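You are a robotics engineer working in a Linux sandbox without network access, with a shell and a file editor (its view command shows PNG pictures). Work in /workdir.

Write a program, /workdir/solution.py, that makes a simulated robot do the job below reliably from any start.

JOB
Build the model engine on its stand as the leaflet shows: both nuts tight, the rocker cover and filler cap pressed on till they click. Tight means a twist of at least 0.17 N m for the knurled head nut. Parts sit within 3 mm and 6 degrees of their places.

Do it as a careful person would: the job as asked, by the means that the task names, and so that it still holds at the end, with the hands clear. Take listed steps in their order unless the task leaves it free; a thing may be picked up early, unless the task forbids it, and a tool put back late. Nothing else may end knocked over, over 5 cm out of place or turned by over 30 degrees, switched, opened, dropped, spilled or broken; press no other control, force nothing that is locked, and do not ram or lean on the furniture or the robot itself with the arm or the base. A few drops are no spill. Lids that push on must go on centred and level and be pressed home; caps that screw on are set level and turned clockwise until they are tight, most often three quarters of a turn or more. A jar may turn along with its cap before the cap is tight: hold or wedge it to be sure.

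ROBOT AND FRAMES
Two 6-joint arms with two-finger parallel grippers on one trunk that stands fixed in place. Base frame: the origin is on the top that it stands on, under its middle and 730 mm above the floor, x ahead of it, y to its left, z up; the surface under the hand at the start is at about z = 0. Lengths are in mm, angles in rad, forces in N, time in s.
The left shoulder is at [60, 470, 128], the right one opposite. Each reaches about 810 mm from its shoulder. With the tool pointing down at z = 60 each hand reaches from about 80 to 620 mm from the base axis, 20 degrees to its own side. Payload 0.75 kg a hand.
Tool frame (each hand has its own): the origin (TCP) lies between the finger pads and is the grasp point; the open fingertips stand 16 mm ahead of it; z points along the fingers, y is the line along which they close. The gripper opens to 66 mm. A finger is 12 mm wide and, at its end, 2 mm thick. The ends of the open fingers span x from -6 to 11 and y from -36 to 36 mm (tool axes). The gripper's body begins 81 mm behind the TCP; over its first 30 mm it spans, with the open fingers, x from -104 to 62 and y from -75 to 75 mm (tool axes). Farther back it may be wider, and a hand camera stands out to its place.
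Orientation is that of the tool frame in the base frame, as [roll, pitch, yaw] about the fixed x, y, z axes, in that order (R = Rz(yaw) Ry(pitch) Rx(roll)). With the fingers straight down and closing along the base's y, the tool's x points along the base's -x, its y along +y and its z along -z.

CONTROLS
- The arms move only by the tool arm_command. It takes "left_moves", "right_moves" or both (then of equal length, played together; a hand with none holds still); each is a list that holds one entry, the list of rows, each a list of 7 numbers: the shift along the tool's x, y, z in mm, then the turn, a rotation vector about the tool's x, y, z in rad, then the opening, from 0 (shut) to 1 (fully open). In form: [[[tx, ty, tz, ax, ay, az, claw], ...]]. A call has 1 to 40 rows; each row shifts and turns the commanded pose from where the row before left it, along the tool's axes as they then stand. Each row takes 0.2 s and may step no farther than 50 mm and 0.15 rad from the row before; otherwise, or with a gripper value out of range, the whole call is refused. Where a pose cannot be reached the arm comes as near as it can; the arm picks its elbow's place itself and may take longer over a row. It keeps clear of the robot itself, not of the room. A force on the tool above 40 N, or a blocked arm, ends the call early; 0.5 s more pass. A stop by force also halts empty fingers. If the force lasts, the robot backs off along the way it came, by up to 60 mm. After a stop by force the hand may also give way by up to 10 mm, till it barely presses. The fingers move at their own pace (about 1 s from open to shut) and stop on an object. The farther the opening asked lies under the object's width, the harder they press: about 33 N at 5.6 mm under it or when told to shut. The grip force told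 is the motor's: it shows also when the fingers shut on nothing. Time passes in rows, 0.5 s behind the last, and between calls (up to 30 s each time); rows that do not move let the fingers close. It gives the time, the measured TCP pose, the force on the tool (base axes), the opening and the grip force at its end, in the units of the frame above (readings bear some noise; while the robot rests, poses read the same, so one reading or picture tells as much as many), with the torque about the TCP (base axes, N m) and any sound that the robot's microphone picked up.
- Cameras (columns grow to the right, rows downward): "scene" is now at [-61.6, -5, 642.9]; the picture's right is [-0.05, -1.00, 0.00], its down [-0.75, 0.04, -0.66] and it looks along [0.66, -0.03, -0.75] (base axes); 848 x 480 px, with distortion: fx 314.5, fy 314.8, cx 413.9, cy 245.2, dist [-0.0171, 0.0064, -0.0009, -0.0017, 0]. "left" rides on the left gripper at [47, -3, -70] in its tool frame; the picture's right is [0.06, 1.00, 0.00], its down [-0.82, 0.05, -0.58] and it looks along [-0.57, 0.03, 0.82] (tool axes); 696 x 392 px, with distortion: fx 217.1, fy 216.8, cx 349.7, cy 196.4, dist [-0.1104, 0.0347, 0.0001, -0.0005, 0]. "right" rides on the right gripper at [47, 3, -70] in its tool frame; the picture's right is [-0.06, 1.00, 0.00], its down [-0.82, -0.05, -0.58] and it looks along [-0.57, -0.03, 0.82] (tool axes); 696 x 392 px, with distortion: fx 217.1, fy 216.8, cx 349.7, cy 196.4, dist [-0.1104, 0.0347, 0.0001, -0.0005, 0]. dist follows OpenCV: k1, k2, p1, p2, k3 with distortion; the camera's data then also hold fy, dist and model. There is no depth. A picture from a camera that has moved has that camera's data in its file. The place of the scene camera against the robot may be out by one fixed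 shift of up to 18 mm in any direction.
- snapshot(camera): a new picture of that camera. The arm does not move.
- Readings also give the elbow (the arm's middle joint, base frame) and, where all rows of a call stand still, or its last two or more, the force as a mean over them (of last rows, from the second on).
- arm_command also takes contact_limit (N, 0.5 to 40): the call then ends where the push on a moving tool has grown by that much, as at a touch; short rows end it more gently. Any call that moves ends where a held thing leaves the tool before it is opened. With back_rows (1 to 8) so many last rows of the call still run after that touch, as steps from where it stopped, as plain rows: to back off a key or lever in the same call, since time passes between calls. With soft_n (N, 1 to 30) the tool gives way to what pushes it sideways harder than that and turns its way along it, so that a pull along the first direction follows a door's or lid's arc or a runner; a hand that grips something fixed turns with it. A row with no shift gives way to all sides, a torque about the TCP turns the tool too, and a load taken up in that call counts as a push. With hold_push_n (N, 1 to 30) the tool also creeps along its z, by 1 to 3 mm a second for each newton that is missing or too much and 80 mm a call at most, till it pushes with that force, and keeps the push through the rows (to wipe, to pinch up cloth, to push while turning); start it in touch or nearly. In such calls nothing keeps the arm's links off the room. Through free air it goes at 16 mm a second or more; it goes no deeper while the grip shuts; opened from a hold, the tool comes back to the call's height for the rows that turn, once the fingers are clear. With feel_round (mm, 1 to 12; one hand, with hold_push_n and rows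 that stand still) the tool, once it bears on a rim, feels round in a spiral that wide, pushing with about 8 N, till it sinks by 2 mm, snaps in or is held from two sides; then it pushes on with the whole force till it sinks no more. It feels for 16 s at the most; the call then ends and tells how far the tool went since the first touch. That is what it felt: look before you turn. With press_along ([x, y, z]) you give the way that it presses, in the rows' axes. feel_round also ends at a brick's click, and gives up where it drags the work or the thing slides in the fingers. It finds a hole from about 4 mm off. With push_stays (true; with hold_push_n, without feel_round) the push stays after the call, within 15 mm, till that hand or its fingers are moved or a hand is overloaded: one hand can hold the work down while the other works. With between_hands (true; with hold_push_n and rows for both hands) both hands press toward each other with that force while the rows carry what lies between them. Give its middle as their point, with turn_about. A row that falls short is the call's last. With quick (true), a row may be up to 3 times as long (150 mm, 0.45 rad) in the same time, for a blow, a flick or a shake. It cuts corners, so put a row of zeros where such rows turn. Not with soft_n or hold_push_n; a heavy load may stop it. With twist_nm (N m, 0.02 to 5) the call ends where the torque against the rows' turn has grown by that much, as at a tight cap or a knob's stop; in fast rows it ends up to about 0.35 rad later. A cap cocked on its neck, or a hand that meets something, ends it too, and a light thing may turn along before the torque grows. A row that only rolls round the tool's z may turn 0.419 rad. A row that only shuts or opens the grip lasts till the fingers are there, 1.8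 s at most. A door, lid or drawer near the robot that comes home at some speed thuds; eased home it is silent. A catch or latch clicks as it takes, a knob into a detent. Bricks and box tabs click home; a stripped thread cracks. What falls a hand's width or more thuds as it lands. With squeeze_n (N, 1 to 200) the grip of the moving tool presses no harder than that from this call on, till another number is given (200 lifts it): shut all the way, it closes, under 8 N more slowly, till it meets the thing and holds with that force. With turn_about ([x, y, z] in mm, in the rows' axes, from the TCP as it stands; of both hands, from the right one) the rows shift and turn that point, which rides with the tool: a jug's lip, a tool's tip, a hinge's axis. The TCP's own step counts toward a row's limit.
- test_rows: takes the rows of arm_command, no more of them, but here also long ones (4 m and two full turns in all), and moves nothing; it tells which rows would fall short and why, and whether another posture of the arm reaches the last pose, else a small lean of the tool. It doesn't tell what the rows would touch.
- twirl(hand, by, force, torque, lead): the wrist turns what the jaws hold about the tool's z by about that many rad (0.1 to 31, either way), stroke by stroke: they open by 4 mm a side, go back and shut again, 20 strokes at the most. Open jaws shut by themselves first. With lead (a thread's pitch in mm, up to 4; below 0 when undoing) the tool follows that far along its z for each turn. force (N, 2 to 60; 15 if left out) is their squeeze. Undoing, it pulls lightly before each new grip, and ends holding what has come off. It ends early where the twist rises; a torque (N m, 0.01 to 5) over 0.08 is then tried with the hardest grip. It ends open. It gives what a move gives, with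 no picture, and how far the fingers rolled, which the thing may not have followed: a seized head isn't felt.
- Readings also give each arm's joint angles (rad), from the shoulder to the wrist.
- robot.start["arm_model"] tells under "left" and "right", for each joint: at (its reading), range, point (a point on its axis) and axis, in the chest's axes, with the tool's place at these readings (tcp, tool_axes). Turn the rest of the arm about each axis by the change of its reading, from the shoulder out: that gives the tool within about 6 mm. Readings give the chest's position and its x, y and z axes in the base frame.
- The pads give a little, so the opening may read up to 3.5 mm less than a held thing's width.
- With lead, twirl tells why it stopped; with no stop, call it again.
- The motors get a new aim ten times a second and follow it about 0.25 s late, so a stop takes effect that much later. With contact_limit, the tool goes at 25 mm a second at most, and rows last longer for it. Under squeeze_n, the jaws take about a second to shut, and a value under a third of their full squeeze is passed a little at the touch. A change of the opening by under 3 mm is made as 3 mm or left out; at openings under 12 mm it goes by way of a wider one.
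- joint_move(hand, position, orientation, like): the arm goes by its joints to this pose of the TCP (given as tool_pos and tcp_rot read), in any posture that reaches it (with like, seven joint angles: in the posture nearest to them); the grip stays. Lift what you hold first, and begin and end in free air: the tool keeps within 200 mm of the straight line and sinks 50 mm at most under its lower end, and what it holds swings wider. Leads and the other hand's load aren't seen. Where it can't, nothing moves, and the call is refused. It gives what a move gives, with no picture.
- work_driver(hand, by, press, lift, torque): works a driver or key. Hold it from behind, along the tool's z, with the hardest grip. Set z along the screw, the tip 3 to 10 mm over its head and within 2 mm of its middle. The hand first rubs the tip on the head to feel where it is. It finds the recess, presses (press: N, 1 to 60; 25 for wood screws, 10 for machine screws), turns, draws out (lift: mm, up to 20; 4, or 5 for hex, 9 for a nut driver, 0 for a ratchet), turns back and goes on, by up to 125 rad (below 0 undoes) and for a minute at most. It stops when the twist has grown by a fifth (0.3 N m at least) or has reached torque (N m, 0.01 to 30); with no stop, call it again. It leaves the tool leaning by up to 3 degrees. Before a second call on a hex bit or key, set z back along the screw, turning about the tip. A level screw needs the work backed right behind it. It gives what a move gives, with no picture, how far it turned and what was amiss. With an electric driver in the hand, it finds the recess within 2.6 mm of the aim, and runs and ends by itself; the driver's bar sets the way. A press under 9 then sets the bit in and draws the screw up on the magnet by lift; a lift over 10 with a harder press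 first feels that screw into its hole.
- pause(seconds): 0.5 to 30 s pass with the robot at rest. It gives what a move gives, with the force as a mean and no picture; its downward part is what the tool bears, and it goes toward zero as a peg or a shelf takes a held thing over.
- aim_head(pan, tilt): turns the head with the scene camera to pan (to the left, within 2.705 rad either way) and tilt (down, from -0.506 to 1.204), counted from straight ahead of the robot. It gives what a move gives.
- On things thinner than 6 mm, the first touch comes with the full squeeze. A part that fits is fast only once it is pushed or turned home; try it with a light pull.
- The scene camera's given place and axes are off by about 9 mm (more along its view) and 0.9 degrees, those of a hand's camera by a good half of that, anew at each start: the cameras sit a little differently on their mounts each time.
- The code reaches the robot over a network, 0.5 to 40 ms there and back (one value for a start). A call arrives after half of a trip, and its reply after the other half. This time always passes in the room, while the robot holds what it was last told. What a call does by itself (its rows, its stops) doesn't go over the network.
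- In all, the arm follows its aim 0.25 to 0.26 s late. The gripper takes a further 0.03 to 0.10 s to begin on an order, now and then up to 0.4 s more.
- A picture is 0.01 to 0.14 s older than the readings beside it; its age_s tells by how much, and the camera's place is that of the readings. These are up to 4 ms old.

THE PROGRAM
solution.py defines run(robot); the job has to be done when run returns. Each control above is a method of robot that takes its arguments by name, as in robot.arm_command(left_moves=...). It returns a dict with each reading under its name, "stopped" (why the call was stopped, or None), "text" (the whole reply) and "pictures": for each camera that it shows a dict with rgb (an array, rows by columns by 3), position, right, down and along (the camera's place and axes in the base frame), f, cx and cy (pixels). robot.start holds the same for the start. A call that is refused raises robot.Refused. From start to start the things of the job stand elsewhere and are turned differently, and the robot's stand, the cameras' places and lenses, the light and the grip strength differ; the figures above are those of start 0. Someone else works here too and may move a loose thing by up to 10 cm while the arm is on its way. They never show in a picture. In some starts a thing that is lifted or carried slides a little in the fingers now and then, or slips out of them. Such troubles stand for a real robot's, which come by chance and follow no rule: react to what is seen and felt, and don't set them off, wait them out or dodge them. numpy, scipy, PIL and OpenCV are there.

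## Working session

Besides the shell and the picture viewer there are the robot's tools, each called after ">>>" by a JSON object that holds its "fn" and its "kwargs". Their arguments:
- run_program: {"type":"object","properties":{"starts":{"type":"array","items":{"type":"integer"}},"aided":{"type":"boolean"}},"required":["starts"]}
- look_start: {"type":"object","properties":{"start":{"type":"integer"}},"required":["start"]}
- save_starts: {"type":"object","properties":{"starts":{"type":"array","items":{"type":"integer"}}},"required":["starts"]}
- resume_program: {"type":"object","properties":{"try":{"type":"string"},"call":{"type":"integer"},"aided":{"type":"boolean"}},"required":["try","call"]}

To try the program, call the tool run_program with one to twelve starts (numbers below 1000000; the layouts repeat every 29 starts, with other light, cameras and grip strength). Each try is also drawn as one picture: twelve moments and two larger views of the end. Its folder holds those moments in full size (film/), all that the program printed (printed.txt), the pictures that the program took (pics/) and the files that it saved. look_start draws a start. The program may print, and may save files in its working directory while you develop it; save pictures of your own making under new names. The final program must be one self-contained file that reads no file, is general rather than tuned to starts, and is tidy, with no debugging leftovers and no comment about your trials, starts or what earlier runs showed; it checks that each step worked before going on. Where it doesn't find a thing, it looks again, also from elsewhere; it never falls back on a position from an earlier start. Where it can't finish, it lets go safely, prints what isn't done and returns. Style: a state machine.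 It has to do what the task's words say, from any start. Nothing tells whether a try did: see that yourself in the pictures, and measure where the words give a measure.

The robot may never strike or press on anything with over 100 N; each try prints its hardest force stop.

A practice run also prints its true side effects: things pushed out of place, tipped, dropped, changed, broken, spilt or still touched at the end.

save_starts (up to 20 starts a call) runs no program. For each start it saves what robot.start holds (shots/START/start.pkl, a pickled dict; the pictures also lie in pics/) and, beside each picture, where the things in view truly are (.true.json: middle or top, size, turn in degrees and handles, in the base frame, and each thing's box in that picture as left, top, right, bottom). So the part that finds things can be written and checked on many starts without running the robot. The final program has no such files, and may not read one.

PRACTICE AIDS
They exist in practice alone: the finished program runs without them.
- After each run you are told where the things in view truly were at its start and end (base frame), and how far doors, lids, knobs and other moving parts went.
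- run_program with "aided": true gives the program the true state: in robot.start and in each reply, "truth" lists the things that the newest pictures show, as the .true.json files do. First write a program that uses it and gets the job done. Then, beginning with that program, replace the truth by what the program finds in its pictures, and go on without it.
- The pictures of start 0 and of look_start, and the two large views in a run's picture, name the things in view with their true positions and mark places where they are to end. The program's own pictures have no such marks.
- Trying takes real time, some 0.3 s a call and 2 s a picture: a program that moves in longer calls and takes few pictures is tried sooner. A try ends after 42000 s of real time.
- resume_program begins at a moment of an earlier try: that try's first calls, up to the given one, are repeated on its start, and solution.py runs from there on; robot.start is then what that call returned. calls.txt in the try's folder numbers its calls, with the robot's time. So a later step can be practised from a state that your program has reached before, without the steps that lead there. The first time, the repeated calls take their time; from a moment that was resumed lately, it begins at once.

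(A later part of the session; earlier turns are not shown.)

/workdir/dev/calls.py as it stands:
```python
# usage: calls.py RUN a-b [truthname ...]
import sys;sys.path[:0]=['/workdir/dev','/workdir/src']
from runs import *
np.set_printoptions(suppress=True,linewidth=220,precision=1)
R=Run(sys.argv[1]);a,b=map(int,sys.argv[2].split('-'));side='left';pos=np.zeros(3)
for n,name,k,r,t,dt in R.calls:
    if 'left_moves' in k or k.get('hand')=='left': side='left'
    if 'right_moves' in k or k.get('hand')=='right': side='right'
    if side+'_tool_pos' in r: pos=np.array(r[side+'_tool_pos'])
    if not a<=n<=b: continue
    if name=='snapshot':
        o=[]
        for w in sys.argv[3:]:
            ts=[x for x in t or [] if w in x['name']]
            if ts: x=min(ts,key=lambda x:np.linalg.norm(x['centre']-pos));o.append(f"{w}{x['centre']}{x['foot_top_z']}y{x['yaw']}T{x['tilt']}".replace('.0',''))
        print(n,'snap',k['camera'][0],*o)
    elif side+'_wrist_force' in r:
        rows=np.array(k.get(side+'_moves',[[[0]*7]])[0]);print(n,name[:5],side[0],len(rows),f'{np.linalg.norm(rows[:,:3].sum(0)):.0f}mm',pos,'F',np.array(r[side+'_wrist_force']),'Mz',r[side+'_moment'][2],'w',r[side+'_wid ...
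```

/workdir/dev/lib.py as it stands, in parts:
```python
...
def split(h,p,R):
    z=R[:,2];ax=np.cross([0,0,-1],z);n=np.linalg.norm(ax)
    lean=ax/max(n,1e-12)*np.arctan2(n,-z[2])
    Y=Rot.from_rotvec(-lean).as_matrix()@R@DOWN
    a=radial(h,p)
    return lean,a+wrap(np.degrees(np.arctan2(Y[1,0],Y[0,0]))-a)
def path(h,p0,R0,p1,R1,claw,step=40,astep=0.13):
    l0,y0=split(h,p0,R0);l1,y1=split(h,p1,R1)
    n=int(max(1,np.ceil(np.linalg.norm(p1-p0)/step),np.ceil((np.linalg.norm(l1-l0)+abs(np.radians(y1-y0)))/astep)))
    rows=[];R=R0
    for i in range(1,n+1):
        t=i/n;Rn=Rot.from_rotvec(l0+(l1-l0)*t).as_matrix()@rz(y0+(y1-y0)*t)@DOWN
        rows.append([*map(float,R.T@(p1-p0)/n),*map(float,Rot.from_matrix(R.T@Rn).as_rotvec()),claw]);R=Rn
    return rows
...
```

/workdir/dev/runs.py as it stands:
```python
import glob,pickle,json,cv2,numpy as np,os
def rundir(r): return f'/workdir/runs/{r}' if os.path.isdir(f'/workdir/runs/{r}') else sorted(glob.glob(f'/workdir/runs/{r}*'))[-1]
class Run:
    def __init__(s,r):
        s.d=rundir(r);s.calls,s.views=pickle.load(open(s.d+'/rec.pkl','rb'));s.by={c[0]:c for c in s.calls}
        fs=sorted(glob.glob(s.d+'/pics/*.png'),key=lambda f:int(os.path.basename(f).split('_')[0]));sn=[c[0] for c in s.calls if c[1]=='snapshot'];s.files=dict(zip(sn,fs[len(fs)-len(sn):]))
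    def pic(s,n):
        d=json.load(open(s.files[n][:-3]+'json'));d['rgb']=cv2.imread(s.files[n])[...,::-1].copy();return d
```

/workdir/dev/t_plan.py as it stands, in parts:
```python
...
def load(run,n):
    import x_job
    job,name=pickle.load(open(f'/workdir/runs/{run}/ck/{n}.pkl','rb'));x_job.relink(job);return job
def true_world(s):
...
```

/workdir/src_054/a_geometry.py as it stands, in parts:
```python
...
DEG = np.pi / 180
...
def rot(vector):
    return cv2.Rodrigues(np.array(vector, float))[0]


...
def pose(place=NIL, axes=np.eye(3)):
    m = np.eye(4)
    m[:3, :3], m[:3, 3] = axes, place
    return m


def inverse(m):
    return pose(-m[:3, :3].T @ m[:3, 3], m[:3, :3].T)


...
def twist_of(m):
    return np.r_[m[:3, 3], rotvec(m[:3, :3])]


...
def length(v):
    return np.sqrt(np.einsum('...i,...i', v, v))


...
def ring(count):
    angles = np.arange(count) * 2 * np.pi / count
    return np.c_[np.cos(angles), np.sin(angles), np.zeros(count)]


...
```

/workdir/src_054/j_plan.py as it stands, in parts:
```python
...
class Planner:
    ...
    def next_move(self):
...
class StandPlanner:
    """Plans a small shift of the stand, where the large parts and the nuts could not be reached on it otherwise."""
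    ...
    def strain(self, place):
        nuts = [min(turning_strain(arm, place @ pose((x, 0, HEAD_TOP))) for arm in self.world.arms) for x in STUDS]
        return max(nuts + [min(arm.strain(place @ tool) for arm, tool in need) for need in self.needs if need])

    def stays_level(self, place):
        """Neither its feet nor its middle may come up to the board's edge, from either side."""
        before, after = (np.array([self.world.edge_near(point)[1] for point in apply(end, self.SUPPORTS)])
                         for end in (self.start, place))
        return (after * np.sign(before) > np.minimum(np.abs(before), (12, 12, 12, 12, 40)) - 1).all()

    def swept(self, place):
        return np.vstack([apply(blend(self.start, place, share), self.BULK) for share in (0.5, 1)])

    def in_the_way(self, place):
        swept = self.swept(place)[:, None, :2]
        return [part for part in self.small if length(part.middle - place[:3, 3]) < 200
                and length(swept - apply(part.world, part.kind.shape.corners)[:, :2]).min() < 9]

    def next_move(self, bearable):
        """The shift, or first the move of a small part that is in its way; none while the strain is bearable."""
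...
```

>>> {"fn": "run_program", "kwargs": {"starts": [424,425,426,427,428,429,430,431,432,433,434,435]}}

```text
start 424: the program ran to its end; ended at 1056 s after 859 calls; force stops 0; side effects: none; picture: runs/055_start424/film.png
truly, at the start (base frame, mm): engine display stand middle [357.0, -45.0, 70.0], turned 3.0 degrees; model engine block middle [462.0, 170.0, 30.0], turned -90.0 degrees; model piston middle [352.0, 281.0, 21.0], turned -96.0 degrees; model piston middle [217.0, -25.0, 21.0], turned 81.0 degrees; model piston middle [295.0, 203.0, 21.0], turned -116.0 degrees; model piston middle [284.0, 79.0, 21.0], turned 31.0 degrees; model head gasket middle [377.0, 170.0, 19.0], turned -90.0 degrees; model cylinder head middle [444.0, -247.0, 28.0], turned -90.0 degrees; model air cleaner middle [328.0, -330.0, 18.0], turned 18.0 degrees; model exhaust stack middle [501.0, -355.0, 39.0], turned 95.0 degrees; model radiator core middle [437.0, 288.0, 54.0], turned -90.0 degrees; model oil filter middle [210.0, 170.0, 26.0], turned -51.0 degrees; knurled head nut middle [345.0, -181.0, 16.0], turned -42.0 degrees; knurled head nut middle [281.0, -206.0, 16.0], turned -67.0 degrees; model rocker cover middle [306.0, -426.0, 20.0], turned -16.0 degrees; model filler cap middle [436.0, -376.0, 16.0], turned 12.0 degrees
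truly, at the end (base frame, mm): engine display stand middle [346.0, -63.0, 70.0], turned -8.0 degrees; model engine block middle [355.0, -64.0, 74.0], turned -8.0 degrees; model piston middle [317.0, -59.0, 82.0], turned -83.0 degrees; model piston middle [392.0, -69.0, 83.0], turned 84.0 degrees; model piston middle [342.0, -63.0, 75.0], turned -141.0 degrees; model piston middle [367.0, -66.0, 75.0], turned -6.0 degrees; model head gasket middle [353.0, -64.0, 96.0], turned 172.0 degrees; model cylinder head middle [355.0, -61.0, 116.0], turned -8.0 degrees; model air cleaner middle [360.0, -20.0, 134.0], turned 71.0 degrees; model exhaust stack middle [378.0, -105.0, 143.0], turned 59.0 degrees; model radiator core middle [258.0, -51.0, 70.0], turned -8.0 degrees; model oil filter middle [297.0, -98.0, 42.0], turned -49.0 degrees; knurled head nut middle [409.0, -72.0, 124.0], turned -62.0 degrees; knurled head nut middle [298.0, -56.0, 124.0], turned -55.0 degrees; model rocker cover middle [354.0, -64.0, 129.0], turned -7.0 degrees; model filler cap middle [354.0, -64.0, 141.0], turned 67.0 degrees
The engine is built.

start 425: the program ran to its end; ended at 1136 s after 1022 calls; force stops 0; side effects: none; picture: runs/055_start425/film.png
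truly, at the start (base frame, mm): engine display stand middle [343.0, -36.0, 70.0], turned -90.0 degrees; model engine block middle [460.0, 181.0, 30.0], turned -94.0 degrees; model piston middle [321.0, 363.0, 10.0], turned -179.0 degrees; model piston middle [237.0, 47.0, 21.0], turned 92.0 degrees; model piston middle [281.0, 312.0, 21.0], turned -112.0 degrees; model piston middle [205.0, 11.0, 21.0], turned -70.0 degrees; model head gasket middle [374.0, 168.0, 19.0], turned -90.0 degrees; model cylinder head middle [440.0, -249.0, 28.0], turned -90.0 degrees; model air cleaner middle [332.0, -419.0, 18.0], turned -113.0 degrees; model exhaust stack middle [437.0, -401.0, 39.0], turned 8.0 degrees; model radiator core middle [434.0, 286.0, 54.0], turned -90.0 degrees; model oil filter middle [199.0, 231.0, 26.0], turned 52.0 degrees; knurled head nut middle [198.0, 59.0, 16.0], turned 108.0 degrees; knurled head nut middle [267.0, -352.0, 16.0], turned 5.0 degrees; model rocker cover middle [340.0, -224.0, 21.0], turned -90.0 degrees; model filler cap middle [212.0, -313.0, 16.0], turned 72.0 degrees
truly, at the end (base frame, mm): engine display stand middle [339.0, -35.0, 70.0], turned -90.0 degrees; model engine block middle [340.0, -42.0, 74.0], turned 90.0 degrees; model head gasket middle [339.0, -42.0, 96.0], turned -90.0 degrees; model cylinder head middle [343.0, -42.0, 116.0], turned -90.0 degrees; model air cleaner middle [383.0, -42.0, 134.0], turned -97.0 degrees; model exhaust stack middle [302.0, -70.0, 143.0], turned 55.0 degrees; model radiator core middle [339.0, 54.0, 70.0], turned -90.0 degrees; model oil filter middle [297.0, 8.0, 42.0], turned 127.0 degrees; knurled head nut middle [339.0, 13.0, 124.0], turned 112.0 degrees; knurled head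 nut middle [340.0, -99.0, 124.0], turned 27.0 degrees; model rocker cover middle [339.0, -42.0, 129.0], turned 91.0 degrees; model filler cap middle [339.0, -42.0, 141.0], turned 85.0 degrees; engine project board middle [343.0, -44.0, 12.0], turned -90.0 degrees; yellow resin bottle middle [677.0, -477.0, 63.0], turned -98.0 degrees; silicone tub middle [647.0, 443.0, 50.0], turned -76.0 degrees; teal resin bottle middle [647.0, -572.0, 63.0], turned -118.0 degrees
The engine is built.

start 426: the program ran to its end; ended at 1118 s after 1058 calls; force stops 0; side effects: none; picture: runs/055_start426/film.png
truly, at the start (base frame, mm): engine display stand middle [379.0, -39.0, 70.0], turned 56.0 degrees; model engine block middle [477.0, 165.0, 30.0], turned -90.0 degrees; model piston middle [259.0, 175.0, 21.0], turned 180.0 degrees; model piston middle [540.0, 221.0, 12.0], turned -175.0 degrees; model piston middle [203.0, -25.0, 21.0], turned 168.0 degrees; model piston middle [266.0, 331.0, 21.0], turned 100.0 degrees; model head gasket middle [392.0, 165.0, 19.0], turned -90.0 degrees; model cylinder head middle [461.0, -252.0, 28.0], turned -90.0 degrees; model air cleaner middle [441.0, -407.0, 18.0], turned -77.0 degrees; model exhaust stack middle [171.0, -297.0, 9.0], turned -92.0 degrees; model radiator core middle [452.0, 283.0, 54.0], turned -90.0 degrees; model oil filter middle [416.0, 320.0, 26.0], turned 92.0 degrees; knurled head nut middle [366.0, -405.0, 16.0], turned 72.0 degrees; knurled head nut middle [353.0, -277.0, 16.0], turned 120.0 degrees; model rocker cover middle [291.0, -324.0, 21.0], turned -89.0 degrees; model filler cap middle [214.0, -62.0, 16.0], turned 36.0 degrees
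truly, at the end (base frame, mm): engine display stand middle [350.0, -25.0, 70.0], turned 64.0 degrees; model engine block middle [354.0, -17.0, 74.0], turned 64.0 degrees; model head gasket middle [354.0, -17.0, 96.0], turned -116.0 degrees; model cylinder head middle [351.0, -15.0, 116.0], turned 64.0 degrees; model air cleaner middle [314.0, 2.0, 134.0], turned 79.0 degrees; model exhaust stack middle [401.0, -8.0, 143.0], turned -146.0 degrees; model radiator core middle [311.0, -105.0, 70.0], turned -116.0 degrees; model oil filter middle [368.0, -82.0, 42.0], turned 53.0 degrees; knurled head nut middle [378.0, 33.0, 124.0], turned -21.0 degrees; knurled head nut middle [329.0, -68.0, 124.0], turned 133.0 degrees; model rocker cover middle [354.0, -17.0, 129.0], turned -115.0 degrees; model filler cap middle [354.0, -17.0, 141.0], turned 71.0 degrees; silicone tub middle [647.0, 443.0, 50.0], turned -76.0 degrees; yellow resin bottle middle [677.0, -477.0, 63.0], turned -98.0 degrees; teal resin bottle middle [647.0, -572.0, 63.0], turned -118.0 degrees; engine project board middle [362.0, -47.0, 12.0], turned -90.0 degrees
Setback: the arm fell short
The engine is built.

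start 427: the program ran to its end; ended at 1023 s after 870 calls; force stops 0; side effects: none; picture: runs/055_start427/film.png
truly, at the start (base frame, mm): engine display stand middle [362.0, -35.0, 70.0], turned 53.0 degrees; model engine block middle [477.0, 165.0, 30.0], turned -90.0 degrees; model piston middle [295.0, 194.0, 21.0], turned 15.0 degrees; model piston middle [330.0, 316.0, 21.0], turned -111.0 degrees; model piston middle [242.0, 214.0, 21.0], turned -127.0 degrees; model piston middle [317.0, 238.0, 21.0], turned 104.0 degrees; model head gasket middle [392.0, 165.0, 19.0], turned -90.0 degrees; model cylinder head middle [461.0, -252.0, 28.0], turned -90.0 degrees; model air cleaner middle [508.0, -354.0, 18.0], turned 170.0 degrees; model exhaust stack middle [282.0, -368.0, 39.0], turned -84.0 degrees; model radiator core middle [452.0, 283.0, 54.0], turned -90.0 degrees; model oil filter middle [203.0, 2.0, 26.0], turned 72.0 degrees; knurled head nut middle [222.0, -366.0, 16.0], turned 96.0 degrees; knurled head nut middle [343.0, -404.0, 16.0], turned 133.0 degrees; model rocker cover middle [475.0, -440.0, 19.0], turned -92.0 degrees; model filler cap middle [382.0, -318.0, 16.0], turned -62.0 degrees
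truly, at the end (base frame, mm): engine display stand middle [310.0, -20.0, 70.0], turned 54.0 degrees; model engine block middle [314.0, -13.0, 74.0], turned -126.0 degrees; model head gasket middle [314.0, -13.0, 96.0], turned -126.0 degrees; model cylinder head middle [311.0, -11.0, 116.0], turned 54.0 degrees; model air cleaner middle [278.0, 13.0, 134.0], turned -106.0 degrees; model exhaust stack middle [362.0, -12.0, 143.0], turned -51.0 degrees; model radiator core middle [258.0, -93.0, 70.0], turned -126.0 degrees; model oil filter middle [318.0, -80.0, 42.0], turned -77.0 degrees; knurled head nut middle [281.0, -59.0, 124.0], turned 141.0 degrees; knurled head nut middle [347.0, 32.0, 124.0], turned -171.0 degrees; model rocker cover middle [314.0, -13.0, 129.0], turned 54.0 degrees; model filler cap middle [314.0, -13.0, 141.0], turned -8.0 degrees; yellow resin bottle middle [677.0, -477.0, 63.0], turned -98.0 degrees; teal resin bottle middle [647.0, -572.0, 63.0], turned -118.0 degrees; silicone tub middle [647.0, 443.0, 50.0], turned -76.0 degrees; engine project board middle [362.0, -47.0, 12.0], turned -90.0 degrees
The engine is built.

start 428: the program ran to its end; ended at 1321 s after 1088 calls; force stops 0; side effects: none; picture: runs/055_start428/film.png
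truly, at the start (base frame, mm): engine display stand middle [280.0, -39.0, 70.0], turned -23.0 degrees; model engine block middle [458.0, 161.0, 30.0], turned -88.0 degrees; model piston middle [411.0, 320.0, 21.0], turned 144.0 degrees; model piston middle [346.0, 293.0, 21.0], turned 3.0 degrees; model piston middle [236.0, 267.0, 21.0], turned -137.0 degrees; model piston middle [246.0, 96.0, 21.0], turned -65.0 degrees; model head gasket middle [373.0, 158.0, 19.0], turned -88.0 degrees; model cylinder head middle [454.0, -256.0, 28.0], turned -88.0 degrees; model air cleaner middle [505.0, -368.0, 18.0], turned -154.0 degrees; model exhaust stack middle [350.0, -278.0, 39.0], turned 97.0 degrees; model radiator core middle [430.0, 278.0, 54.0], turned -88.0 degrees; model oil filter middle [266.0, 352.0, 17.0], turned -85.0 degrees; knurled head nut middle [284.0, -280.0, 16.0], turned -111.0 degrees; knurled head nut middle [189.0, -314.0, 10.0], turned -69.0 degrees; model rocker cover middle [334.0, -431.0, 21.0], turned 156.0 degrees; model filler cap middle [299.0, -351.0, 16.0], turned 57.0 degrees
truly, at the end (base frame, mm): engine display stand middle [273.0, -33.0, 70.0], turned -19.0 degrees; model engine block middle [282.0, -36.0, 74.0], turned 161.0 degrees; model piston middle [317.0, -48.0, 82.0], turned 132.0 degrees; model piston middle [294.0, -39.0, 75.0], turned -5.0 degrees; model piston middle [246.0, -23.0, 82.0], turned -95.0 degrees; model piston middle [270.0, -31.0, 76.0], turned -44.0 degrees; model head gasket middle [281.0, -36.0, 96.0], turned -19.0 degrees; model cylinder head middle [282.0, -32.0, 116.0], turned -19.0 degrees; model air cleaner middle [296.0, 6.0, 134.0], turned -144.0 degrees; model exhaust stack middle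 [296.0, -80.0, 143.0], turned 123.0 degrees; model radiator core middle [189.0, -4.0, 70.0], turned -19.0 degrees; model oil filter middle [218.0, -58.0, 42.0], turned -120.0 degrees; knurled head nut middle [228.0, -18.0, 124.0], turned -79.0 degrees; knurled head nut middle [334.0, -54.0, 124.0], turned -2.0 degrees; model rocker cover middle [281.0, -35.0, 129.0], turned 161.0 degrees; model filler cap middle [281.0, -35.0, 141.0], turned 113.0 degrees
The engine is built.

start 429: the program ran to its end; ended at 1088 s after 885 calls; force stops 0; side effects: none; picture: runs/055_start429/film.png
truly, at the start (base frame, mm): engine display stand middle [288.0, -28.0, 70.0], turned 17.0 degrees; model engine block middle [477.0, 165.0, 30.0], turned -90.0 degrees; model piston middle [441.0, 332.0, 21.0], turned 116.0 degrees; model piston middle [258.0, 94.0, 21.0], turned 179.0 degrees; model piston middle [508.0, 267.0, 21.0], turned -147.0 degrees; model head gasket middle [392.0, 165.0, 19.0], turned -90.0 degrees; model cylinder head middle [461.0, -252.0, 28.0], turned -90.0 degrees; model air cleaner middle [214.0, -343.0, 18.0], turned -113.0 degrees; model exhaust stack middle [383.0, -252.0, 39.0], turned 49.0 degrees; model radiator core middle [452.0, 283.0, 54.0], turned -90.0 degrees; model oil filter middle [208.0, 164.0, 26.0], turned -113.0 degrees; knurled head nut middle [269.0, -141.0, 16.0], turned 92.0 degrees; knurled head nut middle [470.0, -400.0, 16.0], turned 117.0 degrees; model rocker cover middle [340.0, -387.0, 21.0], turned 16.0 degrees; model filler cap middle [490.0, -359.0, 16.0], turned -177.0 degrees; engine project board middle [362.0, -47.0, 12.0], turned -90.0 degrees
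truly, at the end (base frame, mm): engine display stand middle [291.0, -34.0, 70.0], turned 13.0 degrees; model engine block middle [299.0, -33.0, 74.0], turned -167.0 degrees; model piston middle [311.0, -30.0, 75.0], turned -95.0 degrees; model piston middle [287.0, -36.0, 75.0], turned -160.0 degrees; model piston middle [262.0, -41.0, 82.0], turned -107.0 degrees; model piston middle [335.0, -24.0, 82.0], turned -119.0 degrees; model head gasket middle [298.0, -33.0, 96.0], turned -167.0 degrees; model cylinder head middle [298.0, -29.0, 116.0], turned 13.0 degrees; model air cleaner middle [289.0, 10.0, 134.0], turned 131.0 degrees; model exhaust stack middle [336.0, -63.0, 143.0], turned 77.0 degrees; model radiator core middle [205.0, -55.0, 70.0], turned 13.0 degrees; model oil filter middle [258.0, -85.0, 42.0], turned -87.0 degrees; knurled head nut middle [244.0, -45.0, 124.0], turned -154.0 degrees; knurled head nut middle [353.0, -19.0, 124.0], turned 157.0 degrees; model rocker cover middle [299.0, -33.0, 129.0], turned 13.0 degrees; model filler cap middle [299.0, -33.0, 141.0], turned -146.0 degrees
The engine is built.

start 430: the program ran to its end; ended at 1094 s after 956 calls; force stops 0; side effects: none; picture: runs/055_start430/film.png
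truly, at the start (base frame, mm): engine display stand middle [300.0, -32.0, 70.0], turned 128.0 degrees; model engine block middle [475.0, 137.0, 30.0], turned 94.0 degrees; model piston middle [481.0, 236.0, 21.0], turned -15.0 degrees; model piston middle [485.0, 320.0, 21.0], turned -22.0 degrees; model piston middle [375.0, 285.0, 21.0], turned 40.0 degrees; model piston middle [306.0, 317.0, 21.0], turned -97.0 degrees; model head gasket middle [392.0, 165.0, 19.0], turned -90.0 degrees; model cylinder head middle [461.0, -252.0, 28.0], turned -90.0 degrees; model air cleaner middle [228.0, -331.0, 18.0], turned 44.0 degrees; model exhaust stack middle [333.0, -376.0, 39.0], turned -180.0 degrees; model radiator core middle [452.0, 283.0, 54.0], turned -90.0 degrees; model oil filter middle [206.0, 179.0, 26.0], turned 82.0 degrees; knurled head nut middle [311.0, -247.0, 16.0], turned 93.0 degrees; knurled head nut middle [424.0, -352.0, 16.0], turned -4.0 degrees; model rocker cover middle [378.0, -265.0, 21.0], turned -91.0 degrees; model filler cap middle [405.0, -437.0, 10.0], turned -4.0 degrees
truly, at the end (base frame, mm): engine display stand middle [300.0, -35.0, 70.0], turned 133.0 degrees; model engine block middle [295.0, -30.0, 74.0], turned 133.0 degrees; model piston middle [286.0, -21.0, 75.0], turned -52.0 degrees; model piston middle [269.0, -3.0, 82.0], turned -82.0 degrees; model piston middle [303.0, -39.0, 76.0], turned 7.0 degrees; model piston middle [320.0, -58.0, 82.0], turned -114.0 degrees; model head gasket middle [294.0, -29.0, 96.0], turned -47.0 degrees; model cylinder head middle [292.0, -31.0, 116.0], turned 133.0 degrees; model air cleaner middle [262.0, -58.0, 134.0], turned 58.0 degrees; model exhaust stack middle [304.0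, 17.0, 143.0], turned -137.0 degrees; model radiator core middle [361.0, -101.0, 70.0], turned -47.0 degrees; model oil filter middle [361.0, -39.0, 42.0], turned -171.0 degrees; knurled head nut middle [332.0, -70.0, 124.0], turned 117.0 degrees; knurled head nut middle [257.0, 12.0, 124.0], turned 30.0 degrees; model rocker cover middle [295.0, -29.0, 129.0], turned -47.0 degrees; model filler cap middle [295.0, -29.0, 141.0], turned 121.0 degrees
The engine is built.

start 431: the program ran to its end; ended at 1067 s after 969 calls; force stops 0; side effects: none; picture: runs/055_start431/film.png
truly, at the start (base frame, mm): engine display stand middle [349.0, -21.0, 70.0], turned -91.0 degrees; model engine block middle [470.0, 180.0, 30.0], turned -91.0 degrees; model piston middle [269.0, 207.0, 21.0], turned -42.0 degrees; model piston middle [243.0, 38.0, 21.0], turned -80.0 degrees; model piston middle [235.0, -3.0, 21.0], turned 83.0 degrees; model piston middle [244.0, 80.0, 21.0], turned 17.0 degrees; model head gasket middle [385.0, 182.0, 19.0], turned -91.0 degrees; model cylinder head middle [443.0, -237.0, 28.0], turned -91.0 degrees; model air cleaner middle [301.0, -319.0, 18.0], turned -41.0 degrees; model exhaust stack middle [429.0, -330.0, 39.0], turned -24.0 degrees; model radiator core middle [448.0, 298.0, 54.0], turned -91.0 degrees; model oil filter middle [334.0, 334.0, 26.0], turned -57.0 degrees; knurled head nut middle [299.0, -444.0, 7.0], turned 114.0 degrees; knurled head nut middle [243.0, -346.0, 16.0], turned 168.0 degrees; model rocker cover middle [222.0, -68.0, 21.0], turned 163.0 degrees; model filler cap middle [309.0, -375.0, 16.0], turned -176.0 degrees
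truly, at the end (base frame, mm): engine display stand middle [349.0, -20.0, 70.0], turned -90.0 degrees; model engine block middle [350.0, -28.0, 74.0], turned 90.0 degrees; model head gasket middle [348.0, -28.0, 96.0], turned -90.0 degrees; model cylinder head middle [353.0, -28.0, 116.0], turned -90.0 degrees; model air cleaner middle [393.0, -28.0, 134.0], turned -55.0 degrees; model exhaust stack middle [311.0, -55.0, 143.0], turned 21.0 degrees; model radiator core middle [348.0, 69.0, 70.0], turned -90.0 degrees; model oil filter middle [307.0, 23.0, 42.0], turned -9.0 degrees; knurled head nut middle [349.0, -84.0, 124.0], turned 147.0 degrees; knurled head nut middle [349.0, 28.0, 124.0], turned -166.0 degrees; model rocker cover middle [349.0, -28.0, 129.0], turned 90.0 degrees; model filler cap middle [349.0, -28.0, 141.0], turned -175.0 degrees; silicone tub middle [647.0, 443.0, 50.0], turned -76.0 degrees; yellow resin bottle middle [677.0, -477.0, 63.0], turned -98.0 degrees; teal resin bottle middle [647.0, -572.0, 63.0], turned -118.0 degrees; engine project board middle [349.0, -29.0, 12.0], turned -91.0 degrees
The engine is built.

start 432: the program ran to its end; ended at 1113 s after 874 calls; force stops 0; side effects: none; picture: runs/055_start432/film.png
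truly, at the start (base frame, mm): engine display stand middle [362.0, -39.0, 70.0], turned -90.0 degrees; model engine block middle [463.0, 96.0, 30.0], turned 86.0 degrees; model piston middle [303.0, 182.0, 21.0], turned -160.0 degrees; model piston middle [243.0, 259.0, 21.0], turned -155.0 degrees; model piston middle [462.0, 225.0, 21.0], turned 145.0 degrees; model head gasket middle [392.0, 165.0, 19.0], turned -90.0 degrees; model cylinder head middle [461.0, -252.0, 28.0], turned -90.0 degrees; model air cleaner middle [271.0, -227.0, 18.0], turned 59.0 degrees; model exhaust stack middle [437.0, -425.0, 39.0], turned -2.0 degrees; model radiator core middle [452.0, 283.0, 54.0], turned -90.0 degrees; model oil filter middle [210.0, 171.0, 26.0], turned 34.0 degrees; knurled head nut middle [260.0, 116.0, 16.0], turned -149.0 degrees; knurled head nut middle [248.0, 3.0, 16.0], turned -48.0 degrees; model rocker cover middle [216.0, -343.0, 21.0], turned -48.0 degrees; model filler cap middle [373.0, -238.0, 16.0], turned 26.0 degrees; engine project board middle [362.0, -47.0, 12.0], turned -90.0 degrees
truly, at the end (base frame, mm): engine display stand middle [363.0, -40.0, 70.0], turned -90.0 degrees; model engine block middle [363.0, -49.0, 74.0], turned 90.0 degrees; model head gasket middle [363.0, -48.0, 96.0], turned -90.0 degrees; model cylinder head middle [368.0, -48.0, 116.0], turned -90.0 degrees; model air cleaner middle [408.0, -48.0, 134.0], turned 30.0 degrees; model exhaust stack middle [326.0, -75.0, 143.0], turned 42.0 degrees; model radiator core middle [364.0, 49.0, 70.0], turned -90.0 degrees; model oil filter middle [322.0, 4.0, 42.0], turned -59.0 degrees; knurled head nut middle [363.0, -104.0, 124.0], turned -168.0 degrees;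 knurled head nut middle [364.0, 8.0, 124.0], turned -85.0 degrees; model rocker cover middle [364.0, -48.0, 129.0], turned 90.0 degrees; model filler cap middle [364.0, -48.0, 141.0], turned 41.0 degrees; silicone tub middle [647.0, 443.0, 50.0], turned -76.0 degrees; yellow resin bottle middle [677.0, -477.0, 63.0], turned -98.0 degrees; teal resin bottle middle [647.0, -572.0, 63.0], turned -118.0 degrees; engine project board middle [362.0, -47.0, 12.0], turned -90.0 degrees
The engine is built.

start 433: the program ran to its end; ended at 1052 s after 962 calls; force stops 0; side effects: none; picture: runs/055_start433/film.png
truly, at the start (base frame, mm): engine display stand middle [352.0, -41.0, 70.0], turned -91.0 degrees; model engine block middle [469.0, 162.0, 30.0], turned -91.0 degrees; model piston middle [262.0, 198.0, 21.0], turned 138.0 degrees; model piston middle [202.0, 81.0, 21.0], turned 127.0 degrees; model piston middle [239.0, 138.0, 21.0], turned 31.0 degrees; model piston middle [271.0, 321.0, 21.0], turned -174.0 degrees; model head gasket middle [384.0, 162.0, 19.0], turned -91.0 degrees; model cylinder head middle [449.0, -255.0, 28.0], turned -91.0 degrees; model air cleaner middle [248.0, -34.0, 18.0], turned 9.0 degrees; model exhaust stack middle [498.0, -386.0, 39.0], turned -120.0 degrees; model radiator core middle [445.0, 280.0, 54.0], turned -91.0 degrees; model oil filter middle [258.0, 63.0, 26.0], turned -97.0 degrees; knurled head nut middle [230.0, -391.0, 16.0], turned 25.0 degrees; knurled head nut middle [394.0, -428.0, 16.0], turned -147.0 degrees; model rocker cover middle [205.0, -311.0, 21.0], turned -135.0 degrees; model filler cap middle [230.0, 18.0, 16.0], turned -104.0 degrees
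truly, at the end (base frame, mm): engine display stand middle [350.0, -42.0, 70.0], turned -91.0 degrees; model engine block middle [350.0, -49.0, 74.0], turned -91.0 degrees; model head gasket middle [350.0, -49.0, 96.0], turned -91.0 degrees; model cylinder head middle [353.0, -51.0, 116.0], turned -91.0 degrees; model air cleaner middle [393.0, -52.0, 134.0], turned 9.0 degrees; model exhaust stack middle [311.0, -77.0, 143.0], turned -164.0 degrees; model radiator core middle [353.0, 47.0, 70.0], turned -92.0 degrees; model oil filter middle [310.0, 3.0, 42.0], turned -143.0 degrees; knurled head nut middle [351.0, 6.0, 124.0], turned 102.0 degrees; knurled head nut middle [349.0, -106.0, 124.0], turned -121.0 degrees; model rocker cover middle [349.0, -51.0, 129.0], turned -91.0 degrees; model filler cap middle [349.0, -51.0, 141.0], turned -180.0 degrees; engine project board middle [352.0, -49.0, 12.0], turned -91.0 degrees; silicone tub middle [647.0, 443.0, 50.0], turned -76.0 degrees; yellow resin bottle middle [677.0, -477.0, 63.0], turned -98.0 degrees; teal resin bottle middle [647.0, -572.0, 63.0], turned -118.0 degrees
The engine is built.

start 434: the program ran to its end; ended at 1023 s after 859 calls; force stops 0; side effects: none; picture: runs/055_start434/film.png
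truly, at the start (base frame, mm): engine display stand middle [266.0, -49.0, 70.0], turned 56.0 degrees; model engine block middle [462.0, 157.0, 30.0], turned -89.0 degrees; model piston middle [281.0, 311.0, 21.0], turned -34.0 degrees; model piston middle [379.0, 349.0, 12.0], turned 155.0 degrees; model piston middle [229.0, 343.0, 10.0], turned -171.0 degrees; model piston middle [267.0, 137.0, 21.0], turned 104.0 degrees; model head gasket middle [377.0, 155.0, 19.0], turned -89.0 degrees; model cylinder head middle [456.0, -260.0, 28.0], turned -89.0 degrees; model air cleaner middle [487.0, -399.0, 18.0], turned 178.0 degrees; model exhaust stack middle [300.0, -286.0, 39.0], turned 177.0 degrees; model radiator core middle [434.0, 274.0, 54.0], turned -89.0 degrees; model oil filter middle [234.0, 182.0, 26.0], turned 9.0 degrees; knurled head nut middle [301.0, -406.0, 16.0], turned 41.0 degrees; knurled head nut middle [351.0, -361.0, 16.0], turned -129.0 degrees; model rocker cover middle [354.0, -238.0, 21.0], turned -89.0 degrees; model filler cap middle [394.0, -429.0, 16.0], turned -24.0 degrees
truly, at the end (base frame, mm): engine display stand middle [269.0, -52.0, 70.0], turned 54.0 degrees; model engine block middle [274.0, -44.0, 74.0], turned 54.0 degrees; model piston middle [281.0, -34.0, 75.0], turned -65.0 degrees; model piston middle [267.0, -54.0, 75.0], turned 96.0 degrees; model piston middle [252.0, -75.0, 82.0], turned 39.0 degrees; model piston middle [296.0, -14.0, 82.0], turned 70.0 degrees; model head gasket middle [274.0, -46.0, 96.0], turned -126.0 degrees; model cylinder head middle [271.0, -44.0, 116.0], turned 54.0 degrees; model air cleaner middle [239.0, -20.0, 134.0], turned -81.0 degrees; model exhaust stack middle [321.0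, -46.0, 143.0], turned -142.0 degrees; model radiator core middle [217.0, -123.0, 70.0], turned -126.0 degrees; model oil filter middle [278.0, -112.0, 42.0], turned 71.0 degrees; knurled head nut middle [241.0, -90.0, 124.0], turned 83.0 degrees; knurled head nut middle [307.0, 0.0, 124.0], turned -76.0 degrees; model rocker cover middle [274.0, -46.0, 129.0], turned -126.0 degrees; model filler cap middle [274.0, -46.0, 141.0], turned 33.0 degrees
Setback: stopped in row 6 (right hand): the held thing left the tool; the commanded pose is now the measured one
The engine is built.

start 435: the program ran to its end; ended at 999 s after 990 calls; force stops 0; side effects: none; picture: runs/055_start435/film.png
truly, at the start (base frame, mm): engine display stand middle [251.0, -35.0, 70.0], turned 23.0 degrees; model engine block middle [455.0, 153.0, 30.0], turned -90.0 degrees; model piston middle [228.0, 156.0, 21.0], turned -90.0 degrees; model piston middle [249.0, 97.0, 21.0], turned 94.0 degrees; model piston middle [537.0, 340.0, 12.0], turned -63.0 degrees; model piston middle [295.0, 154.0, 21.0], turned 113.0 degrees; model head gasket middle [370.0, 153.0, 19.0], turned -90.0 degrees; model cylinder head middle [439.0, -264.0, 28.0], turned -90.0 degrees; model air cleaner middle [488.0, -399.0, 18.0], turned -121.0 degrees; model exhaust stack middle [334.0, -250.0, 39.0], turned -57.0 degrees; model radiator core middle [430.0, 271.0, 54.0], turned -90.0 degrees; model oil filter middle [199.0, 209.0, 26.0], turned 88.0 degrees; knurled head nut middle [214.0, -359.0, 16.0], turned 41.0 degrees; knurled head nut middle [317.0, -192.0, 16.0], turned -154.0 degrees; model rocker cover middle [300.0, -396.0, 21.0], turned 31.0 degrees; model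 filler cap middle [253.0, -299.0, 16.0], turned 89.0 degrees
truly, at the end (base frame, mm): engine display stand middle [257.0, -44.0, 70.0], turned 18.0 degrees; model engine block middle [264.0, -42.0, 74.0], turned 18.0 degrees; model piston middle [299.0, -30.0, 82.0], turned -175.0 degrees; model piston middle [276.0, -38.0, 75.0], turned 53.0 degrees; model piston middle [228.0, -54.0, 82.0], turned 106.0 degrees; model piston middle [252.0, -46.0, 75.0], turned 42.0 degrees; model head gasket middle [264.0, -42.0, 96.0], turned -162.0 degrees; model cylinder head middle [264.0, -38.0, 116.0], turned 18.0 degrees; model air cleaner middle [251.0, 0.0, 134.0], turned -87.0 degrees; model exhaust stack middle [303.0, -69.0, 143.0], turned -38.0 degrees; model radiator core middle [172.0, -72.0, 70.0], turned 18.0 degrees; model oil filter middle [228.0, -97.0, 42.0], turned 131.0 degrees; knurled head nut middle [211.0, -59.0, 124.0], turned 67.0 degrees; knurled head nut middle [317.0, -23.0, 124.0], turned -178.0 degrees; model rocker cover middle [265.0, -41.0, 129.0], turned 19.0 degrees; model filler cap middle [265.0, -41.0, 141.0], turned 123.0 degrees
The engine is built.
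```

```bash
cd /workdir && cat dev/t_plan.py; ls -d runs/0[45]*_start* | while read d; do s=${d##*start}; [ $((s%29)) = 21 ] && echo $d $(ls $d/ck 2>/dev/null | sort -n | head -6 | tr '\n' ' '); done
```

```text
from col import *
from m_job import *
import json
def may_go(s,T):
    W=apply(T,hand_points(66))-s.linkage.shoulder*Y;W[:,1]=abs(W[:,1])
    return min(length(np.maximum(W-(114,40,43),0)).min()-59.6,np.hypot(np.maximum(length(W[:,:2]-(38,0))-52,0),np.maximum(W[:,2]-128,0)).min()-12)>4
Arm.may_go=may_go
def load(run,n):
    import x_job
    job,name=pickle.load(open(f'/workdir/runs/{run}/ck/{n}.pkl','rb'));x_job.relink(job);return job
def true_world(s):
    st=pickle.load(open(f'shots/{s}/start.pkl','rb'));T={}
    class F: start=st
    for c in('scene','left','right'):
        try: T.update({(t['name'],tuple(t['centre'])):t for t in json.load(open(f'shots/{s}/pics/000_{c}.true.json'))['things']})
        except FileNotFoundError: pass
    w=World(F)
    for a in w.arms: a.stands_at(PARKED[a.side])
    g=tpose([t for t in T.values() if tname(t['name'])=='gasket'][0]);w.board.local=pose(g[:3,3]*(1,1,0),g[:3,:3])@spin(90*DEG)@pose((-30,-212,0));w.leaflet.put(w.board,pose((178,0,0)),spread(1,1))
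    for t in T.values():
        k=tname(t['name'])
        if not k: continue
        p=next(p for p in [w.stand]+w.parts if p.name==k and not p.found);P=tpose(t)
        if t['tilt']>(.5 if k=='stand' else 3):
            out,_=w.edge_near(np.array(t['centre']));A=rot(t['tilt']*DEG*cross(Z,out))@rot(t['yaw']*DEG*Z);P=pose(t['centre'],A)@pose(-p.kind.height/2*Z)
        p.put(GROUND,P,spread(1,1));p.found=True
    return w
if __name__=='__main__':
  for r in sys.argv[1:]:
    w=true_world(r);o=[]
    for i in range(4):
        t0=time.time();m=StandPlanner(w).next_move(.8+.1*sum("stand" in x for x in o))
        if not m.arm: break
        o.append(f'MOVE {m.part.name} {time.time()-t0:.0f}s {m.arm.side} {m.cost:.1f} {(m.goal-m.start)[:2,3]} {twist_of(inverse(m.start)@m.goal)[5]/DEG:.0f}');m.part.local=m.goal
    for k in KINDS:
        for seat in k.seats:
            ps=sorted([p for p in w.parts if p.kind is k and p.found and not p.mounted],key=lambda part: (round(tilt_of(part.world)), part.middle[0]))
            p=(ps or [p for p in w.parts if p.kind is k and not p.mounted])[0];S=w.named(k.host).world@pose(seat);d=[]
            for i in range(4*bool(ps)):
                T0=tilt_of(p.world)/DEG;m=Planner(w,p,S).next_move()
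                if not m.arm: d.append('NO');break
                if not m.mounts or m.cost>2.9 or i: d.append(f'T{T0:.0f}'*int(T0>3)+f'{m.arm.side[0]}{m.cost:.1f}/'+','.join(str(round(180-tilt_of(e@m.grasp.tool)/DEG)) for e in (m.start,m.goal)[m.mounts:]))
                if m.mounts: break
                p.local=m.goal if tilt_of(m.goal)>.7 else pose((*m.goal[:2,3],9))@spin(bearing(m.goal[:3,0]))
            if d: o.append(k.name[-5:]+':'+'>'.join(d))
            p.put(w.named(k.host),pose(seat),spread(1,1));p.mounted=p.found=True
            if k.name=='piston':
                a,ax,tip=piston_push(w,S@pose(25*Z))
                if not a or ax[2,2]>-.99: o.append('push'+('12' if a else 'NO'))
    print(r,*o,flush=True)
runs/051_start311 4.pkl 27.pkl 53.pkl 65.pkl 71.pkl 83.pkl
runs/055_start427
```

```bash
cd /workdir && cat > /tmp/s.py <<'E'
import sys;sys.path[:0]=['/workdir/dev','/workdir/src']
from t_plan import *
for r in sys.argv[1:]:
    w=true_world(r);sp=StandPlanner(w);now=sp.strain(sp.start)
    if now<.8: print(r,'now %.2f'%now);continue
    out=[]
    for rad in (20,30,42,46,60):
        best=(9,)
        for shift,turn in product(rad*ring(24),(0,12,-12,24,-24)):
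            goal=pose(sp.start[:3,3]+shift,rot(turn*DEG*Z)@sp.start[:3,:3])
            room=sp.stays_level(goal) and sp.relief.room(sp.swept(goal)+6*Z,0)
            if room>=7: best=min(best,(round(sp.strain(goal),2),turn,len(sp.in_the_way(goal))))
        out.append((rad,*map(float,best)))
    m=sp.next_move(.8)
    print(r,'now %.2f'%now,out,'|',m.arm and (m.part.name,round(length((m.goal-m.start)[:2,3])),round(twist_of(inverse(m.start)@m.goal)[5]/DEG),round(sp.strain(m.goal),2) if m.part.name=='stand' else ''),flush=True)
E
(OMP_NUM_THREADS=1 python3 /tmp/s.py 21 2 3 5 6 7 & OMP_NUM_THREADS=1 python3 /tmp/s.py 10 11 14 16 18 20; wait); dev/brief.sh 051_start311 | head -3; grep -A8 "DRAG" runs/051_start311/log.txt | head -30 | cut -c1-200
```

```text
21 now 1.31 [(20, 0.0, 24.0, 0.0), (30, 0.0, 12.0, 0.0), (42, 0.0, 0.0, 0.0), (46, 0.0, 0.0, 0.0), (60, 0.0, 12.0, 0.0)] | ('stand', 42, 0, np.float64(0.11))
10 now 0.76
11 now 1.02 [(20, 0.0, 12.0, 0.0), (30, 0.0, 12.0, 0.0), (42, 0.0, 0.0, 0.0), (46, 0.0, 0.0, 0.0), (60, 0.0, -24.0, 1.0)] | ('stand', 30, 0, np.float64(0.02))
2 now 4.08 [(20, 1.86, -24.0, 0.0), (30, 1.52, -24.0, 1.0), (42, 1.02, -24.0, 1.0), (46, 0.88, -24.0, 1.0), (60, 0.37, -24.0, 1.0)] | ('piston', 97, -3, '')
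14 now 1.20 [(20, 0.14, 24.0, 0.0), (30, 0.0, 12.0, 0.0), (42, 0.0, 0.0, 0.0), (46, 0.0, 0.0, 0.0), (60, 0.0, 0.0, 1.0)] | ('stand', 20, 12, np.float64(0.23))
3 now 1.68 [(20, 1.09, 0.0, 0.0), (30, 0.79, -24.0, 0.0), (42, 0.34, -24.0, 0.0), (46, 0.2, -24.0, 0.0), (60, 0.0, -24.0, 1.0)] | ('stand', 42, -24, np.float64(0.34))
5 now 1.87 [(20, 0.27, -24.0, 0.0), (30, 0.0, -24.0, 0.0), (42, 0.0, -24.0, 1.0), (46, 0.0, -24.0, 1.0), (60, 0.0, -24.0, 1.0)] | ('stand', 30, -12, np.float64(0.22))
16 now 1.17 [(20, 0.49, 0.0, 0.0), (30, 0.29, 24.0, 0.0), (42, 0.0, 0.0, 0.0), (46, 0.0, 24.0, 0.0), (60, 0.0, -12.0, 0.0)] | ('stand', 42, 0, np.float64(0.27))
6 now 2.89 [(20, 0.7, -24.0, 0.0), (30, 0.32, -24.0, 0.0), (42, 0.0, -24.0, 0.0), (46, 0.0, -24.0, 0.0), (60, 0.26, -24.0, 0.0)] | ('stand', 42, -24, 0.0)
18 now 1.04 [(20, 0.0, -24.0, 0.0), (30, 0.0, -24.0, 1.0), (42, 0.0, -24.0, 1.0), (46, 0.0, -24.0, 1.0), (60, 0.0, -24.0, 1.0)] | ('stand', 20, -12, np.float64(0.19))
7 now 1.41 [(20, 0.05, -24.0, 0.0), (30, 0.0, -24.0, 1.0), (42, 0.0, -24.0, 1.0), (46, 0.0, -24.0, 1.0), (60, 0.0, -12.0, 1.0)] | ('stand', 20, -24, np.float64(0.05))
20 now 1.70 [(20, 0.21, 24.0, 0.0), (30, 0.0, 24.0, 0.0), (42, 0.0, 12.0, 0.0), (46, 0.0, 12.0, 0.0), (60, 0.0, 0.0, 1.0)] | ('stand', 42, 12, np.float64(0.09))
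++++++ SEARCH[27,t55]i+i+i+i+i+i+i+i+i+i+
[53] adiator r4.6 [10,10]  DRAG[65,t113]
[71] adiator l2.3 [30,30] aa end 0.4 [-0.7 -1.2] 0.3 |0.89
== [65] t=113 real=154 DRAG radiator me [358.5 -36.9  38.9] z8.9 y52.4 T0.2 | true [362.0, -35.0, 70.0] [9.0, 130.0] y53.0 T0
      drag F3 42 [-27.9   8.6  -0.5] [11.7  8.8  0.2]
      drag F3.0 29 [-11.    2.9  -0.6] [11.1 11.  -0.4]
      drag F3.0 11 [-3.2  1.6 -1. ] [ 2.6  4.4 -1.9]
  [71] look r stand:240,0.66,3.8 gasket:185,0.87,0.5
== [71] t=122 real=188 CHOOSE radiator me [307.1 -22.5  39.1] z9.1 y53.1 T0.2 | true [311.0, -21.0, 70.0] [9.0, 130.0] y53.0 T0
== [71] t=122 real=188 PICK radiator me [450.8 281.3  54.3] z9.3 y89.6 T0.1 | true [452.0, 283.0, 54.0] [9.0, 99.0] y-90.0 T0
   move radiator left cost 2.3 mounts True lean [30, 30] goal [253.7 -93.8  25.3] T0
  [74] look l diator:125,0.74,1.3 block:231,0.77,1.7 gasket:213,0.74,0.4
```

```bash
cd /workdir && cat > /tmp/s.py <<'E'
import pickle,glob,numpy as np
rows=[]
for d in sorted(glob.glob('runs/04[12]_*')+glob.glob('runs/05[013]_*')):
    try: calls,_=pickle.load(open(d+'/rec.pkl','rb'))
    except Exception as e: continue
    S=[(c[0],t['centre'],t['yaw']) for c in calls if c[4] for t in c[4] if 'stand' in t['name']]
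    a,b=S[0],S[-1];s=int(d.split('start')[1])
    m=np.hypot(*(np.array(b[1])-a[1])[:2]);y=(b[2]-a[2]+180)%360-180
    if m>25 or abs(y)>15: rows.append((s%29,d[5:],round(m),round(y)))
for r in sorted(rows): print(*r)
E
python3 /tmp/s.py; python3 dev/calls.py 051_start311 60-72 stand | cut -c1-220
```

```text
2 050_start263 100 -27
2 051_start321 38 -26
2 051_start350 45 -20
3 042_start148 44 -17
3 050_start206 55 -20
3 050_start235 45 -18
3 051_start322 49 -17
7 042_start152 14 -16
7 050_start210 24 -18
7 050_start239 22 -20
7 051_start326 25 -19
10 053_start329 37 19
11 041_start127 30 5
11 051_start301 29 3
14 042_start159 36 0
14 053_start304 26 0
16 041_start161 45 -2
16 051_start306 49 3
20 042_start165 41 10
20 051_start310 41 10
21 051_start311 53 1
60 arm_c r 4 10mm [365.6 -18.8  56.1] F [-3.9 -4.5 -0.4] Mz -0.05 w 65.9  
61 arm_c r 6 17mm [366.7 -16.8  62.3] F [4.3 7.1 0.7] Mz -0.04 w 65.9  
62 arm_c r 2 17mm [365.4 -19.6  56.3] F [-2.1 -4.8  0. ] Mz 0.06 w 65.9  
63 arm_c r 6 16mm [365.6 -17.9  60.2] F [ 5.1  8.1 -0.1] Mz -0.05 w 65.9  
64 arm_c r 2 4mm [365.6 -18.1  60.1] F [-3.1 -4.9 -0.1] Mz 0.03 w 51.8  
65 snap r stand[362, -35, 70][9, 130]y53T0
66 arm_c r 7 36mm [352.7 -16.8  60.2] F [11.7  8.8  0.2] Mz 0.04 w 51.8  
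67 arm_c r 7 13mm [335.6 -11.1  60.3] F [11.1 11.  -0.4] Mz 0.09 w 51.8  
68 arm_c r 4 9mm [327.6  -9.8  60.7] F [ 2.6  4.4 -1.9] Mz -0.14 w 51.8  
69 arm_c r 2 20mm [319.6  -6.8  60.5] F [-1.4 -0.8  0.1] Mz 0.06 w 65.9  
70 arm_c r 9 55mm [319.3  -7.1 120.5] F [-6.3 -9.5 -1.9] Mz 0.02 w 65.9  
71 snap r stand[311, -21, 70][9, 130]y53T0
72 arm_c r 15 437mm [ 307.2 -396.4  233.2] F [3.9 0.  1.6] Mz 0.05 w 65.9  
```

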